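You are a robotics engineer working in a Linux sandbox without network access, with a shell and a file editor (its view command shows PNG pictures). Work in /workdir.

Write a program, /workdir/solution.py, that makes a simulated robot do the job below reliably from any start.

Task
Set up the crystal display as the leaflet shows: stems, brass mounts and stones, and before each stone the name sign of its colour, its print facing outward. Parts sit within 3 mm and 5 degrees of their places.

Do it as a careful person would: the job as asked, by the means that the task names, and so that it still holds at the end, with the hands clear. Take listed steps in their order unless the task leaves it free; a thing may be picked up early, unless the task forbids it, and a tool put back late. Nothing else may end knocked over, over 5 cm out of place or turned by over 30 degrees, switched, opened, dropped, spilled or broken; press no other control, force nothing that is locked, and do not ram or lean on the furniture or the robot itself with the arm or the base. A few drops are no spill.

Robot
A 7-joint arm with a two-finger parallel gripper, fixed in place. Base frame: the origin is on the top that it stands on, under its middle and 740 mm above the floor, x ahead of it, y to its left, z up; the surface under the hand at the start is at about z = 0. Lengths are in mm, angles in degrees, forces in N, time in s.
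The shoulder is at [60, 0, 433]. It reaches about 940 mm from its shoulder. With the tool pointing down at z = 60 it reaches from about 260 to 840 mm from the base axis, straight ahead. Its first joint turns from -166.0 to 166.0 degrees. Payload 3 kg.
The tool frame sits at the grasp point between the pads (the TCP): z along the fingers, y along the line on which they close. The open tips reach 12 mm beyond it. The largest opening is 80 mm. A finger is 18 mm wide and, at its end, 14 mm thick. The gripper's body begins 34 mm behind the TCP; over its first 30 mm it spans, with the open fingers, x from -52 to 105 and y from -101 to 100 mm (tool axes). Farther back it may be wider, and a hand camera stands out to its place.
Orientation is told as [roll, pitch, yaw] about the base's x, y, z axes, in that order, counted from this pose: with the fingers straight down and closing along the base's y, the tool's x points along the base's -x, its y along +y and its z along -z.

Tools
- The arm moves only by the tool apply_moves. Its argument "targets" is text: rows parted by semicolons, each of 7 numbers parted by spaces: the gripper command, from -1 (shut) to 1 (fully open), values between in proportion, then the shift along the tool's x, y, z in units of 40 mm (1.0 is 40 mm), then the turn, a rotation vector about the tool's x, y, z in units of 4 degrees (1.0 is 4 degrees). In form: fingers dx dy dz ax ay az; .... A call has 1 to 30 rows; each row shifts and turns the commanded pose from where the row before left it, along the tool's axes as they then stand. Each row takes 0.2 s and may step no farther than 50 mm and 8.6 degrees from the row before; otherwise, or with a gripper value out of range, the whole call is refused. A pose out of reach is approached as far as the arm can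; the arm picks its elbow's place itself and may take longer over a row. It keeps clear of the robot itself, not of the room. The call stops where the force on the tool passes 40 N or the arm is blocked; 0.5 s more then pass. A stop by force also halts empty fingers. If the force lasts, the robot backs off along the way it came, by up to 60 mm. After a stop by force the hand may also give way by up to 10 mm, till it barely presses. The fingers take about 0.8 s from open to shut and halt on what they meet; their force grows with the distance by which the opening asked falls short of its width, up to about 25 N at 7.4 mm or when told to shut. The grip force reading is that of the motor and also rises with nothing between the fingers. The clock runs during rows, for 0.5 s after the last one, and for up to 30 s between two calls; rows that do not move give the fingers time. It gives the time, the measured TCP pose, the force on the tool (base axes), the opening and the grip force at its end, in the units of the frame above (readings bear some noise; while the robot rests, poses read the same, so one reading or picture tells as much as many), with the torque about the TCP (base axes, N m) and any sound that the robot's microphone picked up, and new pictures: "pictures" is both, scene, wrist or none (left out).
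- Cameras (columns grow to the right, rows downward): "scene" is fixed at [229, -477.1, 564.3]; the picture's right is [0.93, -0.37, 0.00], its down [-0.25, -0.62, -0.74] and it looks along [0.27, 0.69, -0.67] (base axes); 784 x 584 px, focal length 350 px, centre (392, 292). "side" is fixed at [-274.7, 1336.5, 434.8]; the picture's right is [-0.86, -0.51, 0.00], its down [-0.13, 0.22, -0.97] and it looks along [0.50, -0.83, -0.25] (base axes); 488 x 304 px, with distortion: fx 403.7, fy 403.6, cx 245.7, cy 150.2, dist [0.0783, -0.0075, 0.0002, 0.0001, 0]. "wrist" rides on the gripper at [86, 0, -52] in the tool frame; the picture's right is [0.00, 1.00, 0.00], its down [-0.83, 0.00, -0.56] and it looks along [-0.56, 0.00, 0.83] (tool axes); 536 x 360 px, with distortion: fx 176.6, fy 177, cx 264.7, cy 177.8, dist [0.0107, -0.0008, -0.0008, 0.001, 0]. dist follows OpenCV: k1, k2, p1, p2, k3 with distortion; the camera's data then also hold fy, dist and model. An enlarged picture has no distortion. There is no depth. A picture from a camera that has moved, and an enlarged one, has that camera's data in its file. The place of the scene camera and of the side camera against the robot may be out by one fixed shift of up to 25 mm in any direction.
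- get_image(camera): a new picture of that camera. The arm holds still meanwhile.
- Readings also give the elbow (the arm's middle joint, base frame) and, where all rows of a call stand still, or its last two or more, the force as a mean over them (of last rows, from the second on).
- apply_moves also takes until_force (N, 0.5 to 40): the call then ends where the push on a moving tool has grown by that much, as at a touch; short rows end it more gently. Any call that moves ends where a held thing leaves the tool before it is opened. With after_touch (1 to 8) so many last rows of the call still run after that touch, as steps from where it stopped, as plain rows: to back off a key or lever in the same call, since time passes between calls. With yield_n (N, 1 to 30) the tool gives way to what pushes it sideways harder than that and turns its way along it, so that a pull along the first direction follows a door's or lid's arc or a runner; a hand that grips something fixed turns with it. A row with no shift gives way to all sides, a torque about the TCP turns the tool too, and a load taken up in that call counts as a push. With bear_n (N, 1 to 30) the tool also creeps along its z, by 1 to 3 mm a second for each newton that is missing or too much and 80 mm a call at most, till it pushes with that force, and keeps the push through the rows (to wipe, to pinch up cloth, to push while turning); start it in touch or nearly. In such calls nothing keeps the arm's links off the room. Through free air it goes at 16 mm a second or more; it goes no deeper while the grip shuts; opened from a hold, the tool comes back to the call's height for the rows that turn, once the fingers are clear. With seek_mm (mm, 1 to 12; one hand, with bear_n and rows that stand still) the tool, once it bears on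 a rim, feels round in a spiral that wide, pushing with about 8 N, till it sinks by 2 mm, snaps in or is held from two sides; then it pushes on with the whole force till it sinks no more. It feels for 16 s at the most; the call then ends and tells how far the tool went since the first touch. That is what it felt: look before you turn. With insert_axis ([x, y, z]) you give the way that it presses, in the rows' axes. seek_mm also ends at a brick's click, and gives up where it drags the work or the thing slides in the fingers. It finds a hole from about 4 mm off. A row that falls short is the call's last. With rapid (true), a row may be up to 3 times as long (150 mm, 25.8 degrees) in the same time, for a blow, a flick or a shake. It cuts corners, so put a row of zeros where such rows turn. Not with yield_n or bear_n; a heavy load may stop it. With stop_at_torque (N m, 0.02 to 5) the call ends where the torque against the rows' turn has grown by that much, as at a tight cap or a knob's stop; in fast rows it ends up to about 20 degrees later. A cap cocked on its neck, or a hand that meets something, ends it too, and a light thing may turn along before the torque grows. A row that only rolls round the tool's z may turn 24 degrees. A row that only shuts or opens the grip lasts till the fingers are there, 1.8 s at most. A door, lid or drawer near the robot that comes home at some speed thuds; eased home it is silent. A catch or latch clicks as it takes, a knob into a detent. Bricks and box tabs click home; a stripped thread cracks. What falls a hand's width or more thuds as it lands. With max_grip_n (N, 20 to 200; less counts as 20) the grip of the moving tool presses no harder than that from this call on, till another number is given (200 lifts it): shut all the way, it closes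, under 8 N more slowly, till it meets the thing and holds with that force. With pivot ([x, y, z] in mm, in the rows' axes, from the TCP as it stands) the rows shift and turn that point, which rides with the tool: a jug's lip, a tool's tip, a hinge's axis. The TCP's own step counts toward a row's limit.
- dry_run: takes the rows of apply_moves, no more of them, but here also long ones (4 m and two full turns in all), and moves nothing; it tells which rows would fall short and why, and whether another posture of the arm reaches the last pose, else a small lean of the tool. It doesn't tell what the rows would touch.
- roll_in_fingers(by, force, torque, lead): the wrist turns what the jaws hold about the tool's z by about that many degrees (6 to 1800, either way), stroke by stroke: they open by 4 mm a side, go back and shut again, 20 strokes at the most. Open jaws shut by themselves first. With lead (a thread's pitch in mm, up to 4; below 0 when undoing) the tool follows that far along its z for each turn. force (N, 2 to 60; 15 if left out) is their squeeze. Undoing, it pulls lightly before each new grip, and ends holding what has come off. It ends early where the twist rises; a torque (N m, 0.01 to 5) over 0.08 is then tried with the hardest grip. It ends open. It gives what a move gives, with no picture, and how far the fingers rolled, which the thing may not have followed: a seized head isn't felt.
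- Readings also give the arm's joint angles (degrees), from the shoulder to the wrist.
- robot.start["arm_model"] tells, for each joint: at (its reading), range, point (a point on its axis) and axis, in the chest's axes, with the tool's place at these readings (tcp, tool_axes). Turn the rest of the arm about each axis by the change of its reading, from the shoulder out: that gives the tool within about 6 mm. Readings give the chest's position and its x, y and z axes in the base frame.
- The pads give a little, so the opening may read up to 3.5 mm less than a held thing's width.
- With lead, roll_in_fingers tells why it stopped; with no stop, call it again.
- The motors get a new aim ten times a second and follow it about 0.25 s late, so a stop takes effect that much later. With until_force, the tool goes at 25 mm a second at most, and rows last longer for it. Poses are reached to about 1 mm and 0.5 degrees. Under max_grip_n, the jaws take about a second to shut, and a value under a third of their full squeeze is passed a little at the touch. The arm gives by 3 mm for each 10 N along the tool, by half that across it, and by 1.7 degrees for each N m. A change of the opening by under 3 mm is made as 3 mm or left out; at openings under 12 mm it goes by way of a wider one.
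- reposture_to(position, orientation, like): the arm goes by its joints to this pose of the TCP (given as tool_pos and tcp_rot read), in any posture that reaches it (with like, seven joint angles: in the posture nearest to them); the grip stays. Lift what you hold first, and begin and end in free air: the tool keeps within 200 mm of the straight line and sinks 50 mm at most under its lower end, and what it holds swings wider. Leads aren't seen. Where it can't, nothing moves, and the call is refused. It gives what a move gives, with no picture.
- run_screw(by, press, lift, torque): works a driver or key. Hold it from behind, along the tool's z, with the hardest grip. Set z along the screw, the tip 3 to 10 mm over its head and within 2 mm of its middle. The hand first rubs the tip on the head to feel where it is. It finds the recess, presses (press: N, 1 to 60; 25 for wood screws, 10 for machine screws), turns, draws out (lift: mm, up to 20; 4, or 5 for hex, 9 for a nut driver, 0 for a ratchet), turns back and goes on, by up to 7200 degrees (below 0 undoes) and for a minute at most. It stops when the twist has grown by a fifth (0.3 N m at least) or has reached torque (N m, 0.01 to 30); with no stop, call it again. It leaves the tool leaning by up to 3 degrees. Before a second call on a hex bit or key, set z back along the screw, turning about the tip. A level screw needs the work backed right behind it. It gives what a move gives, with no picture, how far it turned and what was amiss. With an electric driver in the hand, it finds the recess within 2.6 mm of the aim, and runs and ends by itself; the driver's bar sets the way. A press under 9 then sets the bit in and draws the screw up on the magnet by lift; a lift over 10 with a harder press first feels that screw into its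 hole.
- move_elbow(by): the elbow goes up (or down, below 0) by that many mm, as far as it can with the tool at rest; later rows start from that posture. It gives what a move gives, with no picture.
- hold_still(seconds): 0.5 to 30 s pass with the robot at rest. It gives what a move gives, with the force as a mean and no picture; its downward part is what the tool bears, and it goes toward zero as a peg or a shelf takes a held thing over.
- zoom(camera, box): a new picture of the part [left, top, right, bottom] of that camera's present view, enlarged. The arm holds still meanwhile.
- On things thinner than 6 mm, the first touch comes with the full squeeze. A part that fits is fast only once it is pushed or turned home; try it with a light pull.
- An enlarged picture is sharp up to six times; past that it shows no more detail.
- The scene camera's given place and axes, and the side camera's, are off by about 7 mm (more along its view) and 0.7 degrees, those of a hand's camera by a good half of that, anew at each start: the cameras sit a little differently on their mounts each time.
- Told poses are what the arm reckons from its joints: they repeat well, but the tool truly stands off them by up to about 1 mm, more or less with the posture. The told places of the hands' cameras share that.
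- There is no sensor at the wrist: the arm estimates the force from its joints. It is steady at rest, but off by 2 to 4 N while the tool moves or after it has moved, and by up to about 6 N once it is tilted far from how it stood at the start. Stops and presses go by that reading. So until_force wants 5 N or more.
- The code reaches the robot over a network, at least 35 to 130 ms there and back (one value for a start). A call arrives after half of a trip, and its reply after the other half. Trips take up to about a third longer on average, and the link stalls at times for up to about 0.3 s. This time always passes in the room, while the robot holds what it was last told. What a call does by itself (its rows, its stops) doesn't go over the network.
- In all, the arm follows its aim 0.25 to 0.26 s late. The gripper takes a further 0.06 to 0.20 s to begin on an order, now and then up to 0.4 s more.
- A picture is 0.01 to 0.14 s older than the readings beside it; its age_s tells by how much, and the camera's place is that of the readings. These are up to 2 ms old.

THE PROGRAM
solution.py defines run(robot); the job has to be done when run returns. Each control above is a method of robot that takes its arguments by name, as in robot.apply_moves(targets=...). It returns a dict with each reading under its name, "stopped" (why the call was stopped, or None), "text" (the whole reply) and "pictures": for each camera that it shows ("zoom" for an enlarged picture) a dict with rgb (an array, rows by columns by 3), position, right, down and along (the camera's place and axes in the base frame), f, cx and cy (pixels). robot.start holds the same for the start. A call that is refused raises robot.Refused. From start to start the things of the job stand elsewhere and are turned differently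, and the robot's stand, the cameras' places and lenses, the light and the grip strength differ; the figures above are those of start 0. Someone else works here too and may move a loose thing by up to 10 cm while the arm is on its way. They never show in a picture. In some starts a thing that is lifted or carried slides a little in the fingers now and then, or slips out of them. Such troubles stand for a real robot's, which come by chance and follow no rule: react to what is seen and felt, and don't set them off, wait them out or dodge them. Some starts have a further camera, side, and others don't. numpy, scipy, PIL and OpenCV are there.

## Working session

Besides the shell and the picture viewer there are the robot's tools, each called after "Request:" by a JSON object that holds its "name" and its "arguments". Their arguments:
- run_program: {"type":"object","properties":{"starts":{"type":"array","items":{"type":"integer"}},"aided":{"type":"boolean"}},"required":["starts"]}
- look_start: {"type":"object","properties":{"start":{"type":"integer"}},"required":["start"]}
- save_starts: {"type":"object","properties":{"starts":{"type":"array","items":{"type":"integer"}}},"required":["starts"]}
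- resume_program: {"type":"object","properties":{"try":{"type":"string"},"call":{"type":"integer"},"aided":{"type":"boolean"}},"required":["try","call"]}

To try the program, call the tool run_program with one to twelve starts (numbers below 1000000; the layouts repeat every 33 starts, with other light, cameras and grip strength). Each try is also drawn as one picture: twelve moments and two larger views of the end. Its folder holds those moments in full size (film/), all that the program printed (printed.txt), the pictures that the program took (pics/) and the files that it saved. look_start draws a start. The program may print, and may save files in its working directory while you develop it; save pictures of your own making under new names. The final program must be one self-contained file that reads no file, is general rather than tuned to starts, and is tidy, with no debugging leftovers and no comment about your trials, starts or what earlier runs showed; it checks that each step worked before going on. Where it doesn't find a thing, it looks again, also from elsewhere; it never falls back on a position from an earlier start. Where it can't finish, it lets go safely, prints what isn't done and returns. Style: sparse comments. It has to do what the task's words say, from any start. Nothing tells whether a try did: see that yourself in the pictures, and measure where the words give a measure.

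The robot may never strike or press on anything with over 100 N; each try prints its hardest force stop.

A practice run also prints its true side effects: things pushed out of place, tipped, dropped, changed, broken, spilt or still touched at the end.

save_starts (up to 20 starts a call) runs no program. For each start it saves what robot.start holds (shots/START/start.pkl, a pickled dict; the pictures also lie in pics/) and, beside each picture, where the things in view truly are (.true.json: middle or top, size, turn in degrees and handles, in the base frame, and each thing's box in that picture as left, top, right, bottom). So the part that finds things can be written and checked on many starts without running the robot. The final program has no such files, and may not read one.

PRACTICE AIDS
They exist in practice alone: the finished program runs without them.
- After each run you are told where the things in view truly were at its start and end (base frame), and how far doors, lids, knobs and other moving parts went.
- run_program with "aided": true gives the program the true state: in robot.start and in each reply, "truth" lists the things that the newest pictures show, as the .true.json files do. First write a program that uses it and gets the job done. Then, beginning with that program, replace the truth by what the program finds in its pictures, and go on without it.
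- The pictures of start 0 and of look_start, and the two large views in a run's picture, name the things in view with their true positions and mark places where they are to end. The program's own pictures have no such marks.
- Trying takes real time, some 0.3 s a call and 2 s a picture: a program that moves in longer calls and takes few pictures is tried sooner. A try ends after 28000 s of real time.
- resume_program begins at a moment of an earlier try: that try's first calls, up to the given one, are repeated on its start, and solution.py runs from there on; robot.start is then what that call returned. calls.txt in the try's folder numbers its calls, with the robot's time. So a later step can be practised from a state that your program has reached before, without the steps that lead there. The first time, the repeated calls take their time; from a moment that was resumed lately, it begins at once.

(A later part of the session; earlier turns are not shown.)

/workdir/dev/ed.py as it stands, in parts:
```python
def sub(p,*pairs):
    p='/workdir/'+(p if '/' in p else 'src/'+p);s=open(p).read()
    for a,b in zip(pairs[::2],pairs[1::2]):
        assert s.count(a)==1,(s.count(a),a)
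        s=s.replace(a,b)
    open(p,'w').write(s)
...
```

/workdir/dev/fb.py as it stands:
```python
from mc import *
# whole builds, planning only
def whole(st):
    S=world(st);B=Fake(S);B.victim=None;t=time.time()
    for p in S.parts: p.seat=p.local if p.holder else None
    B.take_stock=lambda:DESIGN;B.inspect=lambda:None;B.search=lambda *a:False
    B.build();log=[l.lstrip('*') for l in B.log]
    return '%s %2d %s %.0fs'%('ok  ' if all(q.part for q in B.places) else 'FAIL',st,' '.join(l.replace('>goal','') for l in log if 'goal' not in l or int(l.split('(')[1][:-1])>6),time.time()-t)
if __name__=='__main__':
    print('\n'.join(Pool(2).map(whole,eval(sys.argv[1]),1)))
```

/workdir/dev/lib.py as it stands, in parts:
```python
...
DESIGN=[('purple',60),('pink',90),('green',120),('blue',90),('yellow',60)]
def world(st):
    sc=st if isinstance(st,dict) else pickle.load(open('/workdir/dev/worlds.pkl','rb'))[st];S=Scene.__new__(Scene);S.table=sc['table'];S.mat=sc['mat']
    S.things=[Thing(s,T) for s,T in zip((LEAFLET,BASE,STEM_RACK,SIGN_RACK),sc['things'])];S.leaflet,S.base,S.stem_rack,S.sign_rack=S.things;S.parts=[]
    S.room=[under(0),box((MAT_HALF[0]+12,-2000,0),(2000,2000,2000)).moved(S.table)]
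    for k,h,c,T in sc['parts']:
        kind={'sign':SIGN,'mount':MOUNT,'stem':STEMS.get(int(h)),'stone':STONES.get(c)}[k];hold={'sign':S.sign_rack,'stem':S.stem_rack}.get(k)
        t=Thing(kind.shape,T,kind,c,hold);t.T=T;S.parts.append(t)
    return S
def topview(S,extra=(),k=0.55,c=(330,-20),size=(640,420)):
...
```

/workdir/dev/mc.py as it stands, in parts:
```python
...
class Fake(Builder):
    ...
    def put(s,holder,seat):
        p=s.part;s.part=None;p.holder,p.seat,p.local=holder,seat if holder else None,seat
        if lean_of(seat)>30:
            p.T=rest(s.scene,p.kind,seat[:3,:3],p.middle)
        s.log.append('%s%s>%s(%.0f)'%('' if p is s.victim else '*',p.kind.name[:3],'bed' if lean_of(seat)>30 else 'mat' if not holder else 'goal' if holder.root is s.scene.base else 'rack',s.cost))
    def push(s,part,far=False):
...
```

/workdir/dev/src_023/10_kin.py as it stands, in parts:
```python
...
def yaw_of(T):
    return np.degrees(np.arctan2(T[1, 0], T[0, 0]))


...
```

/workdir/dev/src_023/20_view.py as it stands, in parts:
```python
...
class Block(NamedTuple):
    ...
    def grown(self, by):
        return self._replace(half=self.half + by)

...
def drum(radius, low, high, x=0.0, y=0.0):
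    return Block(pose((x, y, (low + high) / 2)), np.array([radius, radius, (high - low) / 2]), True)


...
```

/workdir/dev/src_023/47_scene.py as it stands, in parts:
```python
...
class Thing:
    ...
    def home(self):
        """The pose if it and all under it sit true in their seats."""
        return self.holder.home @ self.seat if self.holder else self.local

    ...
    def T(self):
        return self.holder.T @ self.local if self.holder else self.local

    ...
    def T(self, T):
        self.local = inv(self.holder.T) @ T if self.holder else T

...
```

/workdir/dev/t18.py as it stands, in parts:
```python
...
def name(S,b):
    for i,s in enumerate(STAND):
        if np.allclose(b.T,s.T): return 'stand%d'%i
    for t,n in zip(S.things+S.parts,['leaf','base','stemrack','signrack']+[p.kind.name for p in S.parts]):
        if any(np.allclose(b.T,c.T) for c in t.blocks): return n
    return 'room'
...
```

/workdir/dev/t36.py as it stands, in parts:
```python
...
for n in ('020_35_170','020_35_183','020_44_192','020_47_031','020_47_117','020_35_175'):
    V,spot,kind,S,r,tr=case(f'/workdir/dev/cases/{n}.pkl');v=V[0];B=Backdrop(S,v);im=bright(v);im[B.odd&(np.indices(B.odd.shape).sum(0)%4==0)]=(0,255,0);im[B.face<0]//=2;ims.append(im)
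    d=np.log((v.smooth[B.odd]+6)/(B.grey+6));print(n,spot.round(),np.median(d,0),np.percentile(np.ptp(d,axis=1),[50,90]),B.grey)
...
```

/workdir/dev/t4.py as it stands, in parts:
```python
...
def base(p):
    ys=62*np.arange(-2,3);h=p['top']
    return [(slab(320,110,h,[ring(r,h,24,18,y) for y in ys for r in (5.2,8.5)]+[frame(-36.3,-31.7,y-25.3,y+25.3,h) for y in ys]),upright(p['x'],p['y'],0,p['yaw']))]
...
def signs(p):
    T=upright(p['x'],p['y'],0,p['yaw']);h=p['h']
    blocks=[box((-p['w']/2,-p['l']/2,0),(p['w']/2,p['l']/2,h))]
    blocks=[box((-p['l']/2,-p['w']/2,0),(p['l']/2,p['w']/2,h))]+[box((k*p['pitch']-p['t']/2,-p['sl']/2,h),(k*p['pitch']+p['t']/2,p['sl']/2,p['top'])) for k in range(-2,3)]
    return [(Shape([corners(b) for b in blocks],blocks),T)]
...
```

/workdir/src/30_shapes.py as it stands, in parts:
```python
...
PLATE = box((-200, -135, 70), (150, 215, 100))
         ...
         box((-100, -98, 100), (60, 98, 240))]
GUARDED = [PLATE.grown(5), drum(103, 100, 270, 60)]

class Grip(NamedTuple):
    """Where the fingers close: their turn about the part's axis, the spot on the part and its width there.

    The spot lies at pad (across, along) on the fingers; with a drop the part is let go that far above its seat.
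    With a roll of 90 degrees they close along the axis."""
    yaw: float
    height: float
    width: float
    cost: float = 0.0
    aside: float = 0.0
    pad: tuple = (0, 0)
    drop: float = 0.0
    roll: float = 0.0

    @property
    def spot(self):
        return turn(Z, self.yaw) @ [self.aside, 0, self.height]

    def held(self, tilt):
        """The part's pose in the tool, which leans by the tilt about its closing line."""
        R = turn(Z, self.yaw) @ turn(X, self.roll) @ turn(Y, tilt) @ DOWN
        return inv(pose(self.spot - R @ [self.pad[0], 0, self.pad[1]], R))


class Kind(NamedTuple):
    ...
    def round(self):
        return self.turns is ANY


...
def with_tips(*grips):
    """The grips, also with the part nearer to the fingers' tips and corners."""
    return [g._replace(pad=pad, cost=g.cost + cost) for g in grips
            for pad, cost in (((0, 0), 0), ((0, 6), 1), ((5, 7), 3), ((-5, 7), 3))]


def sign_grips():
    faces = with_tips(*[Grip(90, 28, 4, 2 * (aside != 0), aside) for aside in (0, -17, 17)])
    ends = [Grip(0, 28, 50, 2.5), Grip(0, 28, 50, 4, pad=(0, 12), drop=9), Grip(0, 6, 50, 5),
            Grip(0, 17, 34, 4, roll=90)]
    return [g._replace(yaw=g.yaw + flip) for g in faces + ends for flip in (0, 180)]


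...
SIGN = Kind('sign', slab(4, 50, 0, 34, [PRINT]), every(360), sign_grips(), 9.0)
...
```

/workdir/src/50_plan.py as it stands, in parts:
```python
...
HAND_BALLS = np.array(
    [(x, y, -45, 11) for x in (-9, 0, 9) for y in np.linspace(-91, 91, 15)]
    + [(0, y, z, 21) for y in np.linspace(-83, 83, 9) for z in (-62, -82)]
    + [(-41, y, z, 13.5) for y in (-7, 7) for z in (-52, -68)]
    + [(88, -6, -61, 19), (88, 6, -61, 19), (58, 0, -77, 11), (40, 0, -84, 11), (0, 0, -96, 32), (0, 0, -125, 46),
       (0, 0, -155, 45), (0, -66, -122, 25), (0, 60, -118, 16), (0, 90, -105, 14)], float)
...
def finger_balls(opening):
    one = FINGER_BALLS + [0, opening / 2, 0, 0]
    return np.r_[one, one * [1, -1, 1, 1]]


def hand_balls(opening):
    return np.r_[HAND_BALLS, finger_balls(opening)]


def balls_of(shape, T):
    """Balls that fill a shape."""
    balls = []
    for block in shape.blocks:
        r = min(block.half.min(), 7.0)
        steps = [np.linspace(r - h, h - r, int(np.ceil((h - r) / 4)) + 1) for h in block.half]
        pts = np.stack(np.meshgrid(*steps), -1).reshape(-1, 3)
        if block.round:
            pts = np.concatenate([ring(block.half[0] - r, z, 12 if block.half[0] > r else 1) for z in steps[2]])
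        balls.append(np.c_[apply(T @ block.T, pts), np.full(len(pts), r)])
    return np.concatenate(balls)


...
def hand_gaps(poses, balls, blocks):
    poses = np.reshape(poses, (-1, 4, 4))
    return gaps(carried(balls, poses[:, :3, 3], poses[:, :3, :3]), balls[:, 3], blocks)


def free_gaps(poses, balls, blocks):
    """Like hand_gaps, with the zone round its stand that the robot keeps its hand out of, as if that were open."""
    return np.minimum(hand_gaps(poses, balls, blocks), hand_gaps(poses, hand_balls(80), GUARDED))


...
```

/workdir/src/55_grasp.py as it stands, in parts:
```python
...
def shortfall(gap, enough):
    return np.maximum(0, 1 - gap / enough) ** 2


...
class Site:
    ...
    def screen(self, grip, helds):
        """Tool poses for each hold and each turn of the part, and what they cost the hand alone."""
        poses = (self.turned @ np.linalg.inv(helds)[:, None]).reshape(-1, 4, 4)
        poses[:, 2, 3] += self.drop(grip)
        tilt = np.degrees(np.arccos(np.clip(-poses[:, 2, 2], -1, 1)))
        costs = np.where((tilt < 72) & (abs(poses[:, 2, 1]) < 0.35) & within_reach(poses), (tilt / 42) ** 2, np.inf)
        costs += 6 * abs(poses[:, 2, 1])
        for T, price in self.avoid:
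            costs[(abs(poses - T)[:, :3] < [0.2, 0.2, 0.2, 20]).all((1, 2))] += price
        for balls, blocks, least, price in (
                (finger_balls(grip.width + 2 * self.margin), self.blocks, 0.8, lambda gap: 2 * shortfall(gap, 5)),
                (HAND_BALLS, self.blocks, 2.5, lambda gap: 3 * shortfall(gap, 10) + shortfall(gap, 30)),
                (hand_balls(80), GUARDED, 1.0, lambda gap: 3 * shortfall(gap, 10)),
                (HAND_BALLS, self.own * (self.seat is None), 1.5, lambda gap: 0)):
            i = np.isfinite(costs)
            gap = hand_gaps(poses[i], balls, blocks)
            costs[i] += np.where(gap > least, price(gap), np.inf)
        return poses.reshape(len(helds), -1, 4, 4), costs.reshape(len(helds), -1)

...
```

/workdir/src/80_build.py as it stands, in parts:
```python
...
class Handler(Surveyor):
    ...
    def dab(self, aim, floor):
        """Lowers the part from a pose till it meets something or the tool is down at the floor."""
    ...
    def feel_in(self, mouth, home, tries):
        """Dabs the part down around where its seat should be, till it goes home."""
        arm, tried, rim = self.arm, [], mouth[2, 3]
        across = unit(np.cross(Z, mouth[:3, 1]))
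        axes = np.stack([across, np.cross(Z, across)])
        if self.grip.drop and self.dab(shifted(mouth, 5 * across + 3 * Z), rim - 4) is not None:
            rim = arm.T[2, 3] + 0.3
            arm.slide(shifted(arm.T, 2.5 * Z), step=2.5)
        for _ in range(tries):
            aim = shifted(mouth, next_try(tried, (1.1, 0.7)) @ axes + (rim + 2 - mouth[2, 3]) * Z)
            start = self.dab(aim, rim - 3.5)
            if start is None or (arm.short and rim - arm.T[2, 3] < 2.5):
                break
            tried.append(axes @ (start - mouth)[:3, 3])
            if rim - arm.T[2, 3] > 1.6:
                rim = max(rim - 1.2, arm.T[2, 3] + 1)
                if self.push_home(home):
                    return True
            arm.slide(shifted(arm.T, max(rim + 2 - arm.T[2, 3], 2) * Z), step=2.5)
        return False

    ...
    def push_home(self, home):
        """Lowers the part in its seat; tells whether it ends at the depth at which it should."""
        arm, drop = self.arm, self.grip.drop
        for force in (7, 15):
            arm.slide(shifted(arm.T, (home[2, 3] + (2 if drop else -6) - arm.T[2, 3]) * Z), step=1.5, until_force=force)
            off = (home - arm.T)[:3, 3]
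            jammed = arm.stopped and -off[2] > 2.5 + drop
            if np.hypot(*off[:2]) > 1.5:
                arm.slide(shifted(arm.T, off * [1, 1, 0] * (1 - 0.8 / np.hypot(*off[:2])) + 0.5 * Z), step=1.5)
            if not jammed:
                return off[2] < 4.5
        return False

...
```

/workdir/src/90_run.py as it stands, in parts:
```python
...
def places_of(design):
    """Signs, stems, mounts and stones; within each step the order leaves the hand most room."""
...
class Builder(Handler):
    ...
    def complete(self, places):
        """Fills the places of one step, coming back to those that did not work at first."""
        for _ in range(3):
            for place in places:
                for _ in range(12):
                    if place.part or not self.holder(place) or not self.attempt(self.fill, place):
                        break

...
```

```bash
cd /workdir; grep -E '^(TAKE|PUT).*sign' runs/023_start41/printed.txt | cut -c1-130; cat > dev/t47.py <<'E'
from mc import *
S=world(8);B=Fake(S);B.victim=None
for p in S.parts: p.seat=p.local if p.holder else None
B.take_stock=lambda:DESIGN;B.inspect=lambda:None;B.search=lambda *a:False
B.places=places_of(DESIGN);signs=B.places[:5];signs.sort(key=B.urgency);print([s.colour for s in signs],S.base.T[:3,3],yaw_of(S.base.T),S.sign_rack.T[:3,3],yaw_of(S.sign_rack.T))
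B.complete(signs);print(B.log,[(s.colour,(S.base.T@s.seat)[:2,3],bool(s.part)) for s in signs],[(str(p),p.T[:2,3].round()) for p in S.parts if p.kind is SIGN])
cv2.imwrite('/tmp/a.png',topview(S,k=.9,c=(250,-20),size=(900,520)))
E
python dev/t47.py
```

```text
TAKE green sign [ 165. -216.   11.] cost 7.5 (0, 28, 50, 2.5, 0.0, (0, 0), 0.0, 0.0) tilt 35/34 lean 0 t=140
PUT green sign [245.8  70.3  23. ] on block t=171
TAKE purple sign [ 246. -215.   10.] cost 5.4 (0, 28, 50, 2.5, 0.0, (0, 0), 0.0, 0.0) tilt 25/25 lean 0 t=187
PUT purple sign [245.6 194.1  22.5] on block t=205
TAKE yellow sign [ 206. -216.   10.] cost 6.9 (0, 28, 50, 2.5, 0.0, (0, 0), 0.0, 0.0) tilt 30/30 lean 0 t=227
PUT yellow sign [246.1 -54.1  22.6] on block t=249
TAKE pink sign [ 326. -215.   10.] cost 7.9 (0, 28, 50, 4, 0.0, (0, 12), 9, 0.0) tilt 30/30 lean 0 t=268
PUT pink sign [245.5 132.7  22.4] on block t=286
TAKE blue sign [ 286. -215.   10.] cost 10.1 (0, 28, 50, 4, 0.0, (0, 12), 9, 0.0) tilt 25/25 lean 0 t=306
PUT blue sign [245.9   8.   22.7] on block t=326
PUT blue sign [245.9   8.   22.7] on block t=326
PUT blue sign [ 325.5 -214.7   10.2] on block t=326
TAKE blue sign [ 325. -214.   10.] cost 9.5 (0, 28, 50, 4, 0.0, (0, 12), 9, 0.0) tilt 46/35 lean 11 t=351
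PUT blue sign [245.9   8.   22.7] on block t=370
TAKE blue sign [250.  15.  34.] cost 10.6 (0, 28, 50, 2.5, 0.0, (0, 0), 0.0, 0.0) tilt 10/10 lean 89 t=425
TAKE blue sign [250.  16.  34.] cost 8.7 (180, 28, 50, 2.5, 0.0, (0, 0), 0.0, 0.0) tilt 29/29 lean 90 t=473
TAKE blue sign [214.  18.  34.] cost 13.1 (180, 6, 50, 5, 0.0, (0, 0), 0.0, 0.0) tilt 10/10 lean 90 t=517
PUT blue sign [ 43.2 397.5  16. ] on mat t=557
TAKE blue sign [ 17. 374.   2.] cost 9.4 (180, 28, 50, 4, 0.0, (0, 12), 9, 0.0) tilt 45/45 lean 90 t=597
TAKE blue sign [ 49. 389.   2.] cost 15.5 (180, 28, 50, 4, 0.0, (0, 12), 9, 0.0) tilt 30/60 lean 90 t=637
PUT blue sign [ 324.9 -214.6   10. ] on block t=664
TAKE blue sign [ 322. -214.    9.] cost 9.1 (0, 28, 50, 4, 0.0, (0, 12), 9, 0.0) tilt 41/35 lean 6 t=704
PUT blue sign [246.1   7.7  22.8] on block t=721
PUT blue sign [246.1   7.7  22.8] on block t=721
PUT blue sign [ 324.9 -213.9   10. ] on block t=721
PUT blue sign [ 40.6 396.4  15.8] on mat t=852
TAKE blue sign [ 16. 372.   2.] cost 14.5 (180, 28, 50, 4, 0.0, (0, 12), 9, 0.0) tilt 24/65 lean 89 t=896
PUT blue sign [ 325.1 -214.1    9.8] on block t=919
TAKE blue sign [ 324. -214.   10.] cost 9.0 (0, 28, 50, 4, 0.0, (0, 12), 9, 0.0) tilt 35/35 lean 0 t=947
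PUT blue sign [246.1   7.7  22.8] on block t=970
['green', 'purple', 'yellow', 'pink', 'blue'] [279.49  70.04   0.  ] -0.14914460631748386 [ 246.87 -215.64    0.  ] 0.4891891896190018
['*sig>goal(7)', '*sig>goal(5)', '*sig>goal(6)', '*sig>goal(8)', '*sig>goal(9)'] [('green', array([245.49,  70.13]), True), ('purple', array([245.82, 194.13]), True), ('yellow', array([245.17, -53.87]), True), ('pink', array([245.66, 132.13]), True), ('blue', array([245.33,   8.13]), True)] [('green sign', array([245.,  70.])), ('yellow sign', array([245., -54.])), ('purple sign', array([246., 194.])), ('blue sign', array([245.,   8.])), ('pink sign', array([246., 132.]))]
```

View /tmp/a.png

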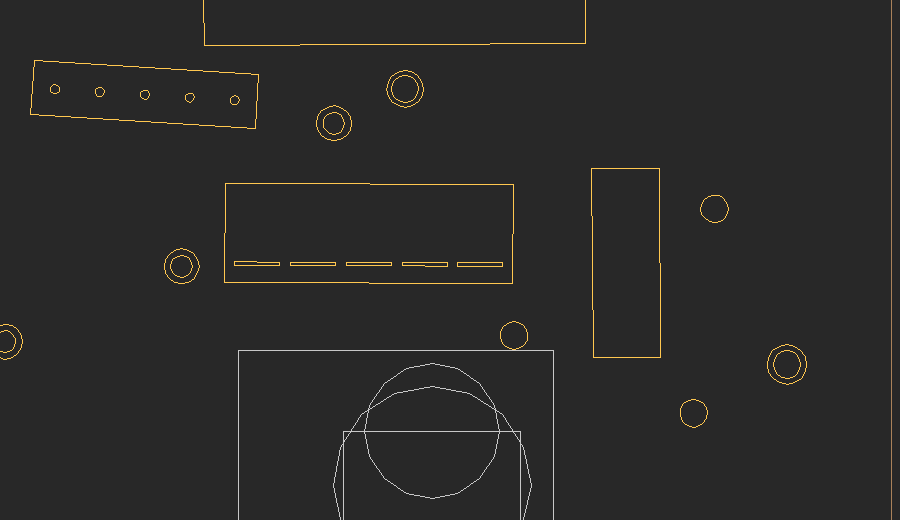

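```bash
cd /workdir; cat > /tmp/p3.py <<'E'
import sys;sys.path.insert(0,'/workdir/dev')
from ed import *
sub('30_shapes.py','GUARDED = [PLATE.grown(5), drum(103, 100, 270, 60)]','GUARDED = [PLATE.grown(1), drum(102, 100, 270, 60)]',
'''    def held(self, tilt):''','''    @property
    def perches(self):
        """Whether the fingers may come down on a sign's neighbours before it is home."""
        return self.drop > 0 and self.width > 20

    def held(self, tilt):''',
'''    faces = with_tips(*[Grip(90, 28, 4, 2 * (aside != 0), aside) for aside in (0, -17, 17)])
    ends = [Grip(0, 28, 50, 2.5), Grip(0, 28, 50, 4, pad=(0, 12), drop=9),''','''    faces = with_tips(*[Grip(90, 28, 4, 2 * (aside != 0), aside) for aside in (0, -17, 17)])
    faces.append(Grip(90, 28, 4, 1.5, pad=(0, 12), drop=6))
    ends = [Grip(0, 28, 50, 2.5), Grip(0, 28, 50, 6, pad=(0, 12), drop=9),''')
sub('50_plan.py','''def balls_of(''','''OPEN_HAND = np.r_[HAND_BALLS, finger_balls(80) + [0, 0, 0, 3]]


def balls_of(''','hand_gaps(poses, hand_balls(80), GUARDED)','hand_gaps(poses, OPEN_HAND, GUARDED)')
sub('55_grasp.py','(hand_balls(80), GUARDED, 1.0, lambda gap: 3 * shortfall(gap, 10))','(OPEN_HAND, GUARDED, 0.8, lambda gap: shortfall(gap, 8))')
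sub('80_build.py','''if self.grip.drop and self.dab(''','''if self.grip.perches and self.dab(''',
'''-off[2] > 2.5 + drop''','''-off[2] > 2.5 + drop * self.grip.perches''')
E
python /tmp/p3.py; grep -E '^(TAKE|PUT).*stone' runs/023_start41/printed.txt | cut -c1-130 | head -4; sed -i 's/s.log.append(.%s%s>%s(%.0f).%(/s.log.append("%s%s>%s(%.0f)"%(/' dev/mc.py; python - <<'E'
import sys;sys.path.insert(0,'/workdir/dev')
from ed import *
sub('dev/mc.py',"p.kind.name[:3],'bed'","p.kind.name[:3]+('' if p.kind is not SIGN else 'Ff'[s.grip.drop>0] if s.grip.width<9 else 'Ee'[s.grip.drop>0]),'bed'")
sub('dev/fb.py',"if 'goal' not in l or","if 'goal' not in l or l[3] in 'fEe' or")
E
time python dev/fb.py '[8,0,1,4,9,13,15,18,16,14]'
```

```text
TAKE yellow stone [166. -91.   0.] cost 11.8 (90, 24, 29.4, 5.5, 0.0, (-5, 7), 0.0, 0.0) tilt 34/34 lean 0 t=95
PUT yellow stone [ 456.5 -338.     0. ] on mat t=123
TAKE purple stone [ 308. -314.    0.] cost 1.7 (0, 37, 25.6, 0.0, 0.0, (0, 0), 0.0, 0.0) tilt 9/10 lean 0 t=1380
PUT purple stone [296.9 193.9  81.9] on mount t=1400
ok    8 sto>mat(8) sigE(7) sigE(5) sigE(6) sigf(8) sige(11) 68s
ok    0 sigE(6) sigE(7) sigf(9) 54s
ok    1 sigE(7) sigE(5) sigE(6) sigf(8) sige(11) 70s
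ok    4 sige(20) sigE(7) sigE(7) sigf(11) 59s
ok    9 sigE(11) sige(12) 66s
ok   13 sigE(8) sigE(7) sigf(5) 30s
ok   15 sigE(7) sige(11) 68s
ok   18 drag sige(12) drag mou(7) 91s
ok   16 drag sigf(6) 47s
ok   14 sigF(10) 29s
real	5m1.986s
user	9m37.010s
sys	0m2.019s
```

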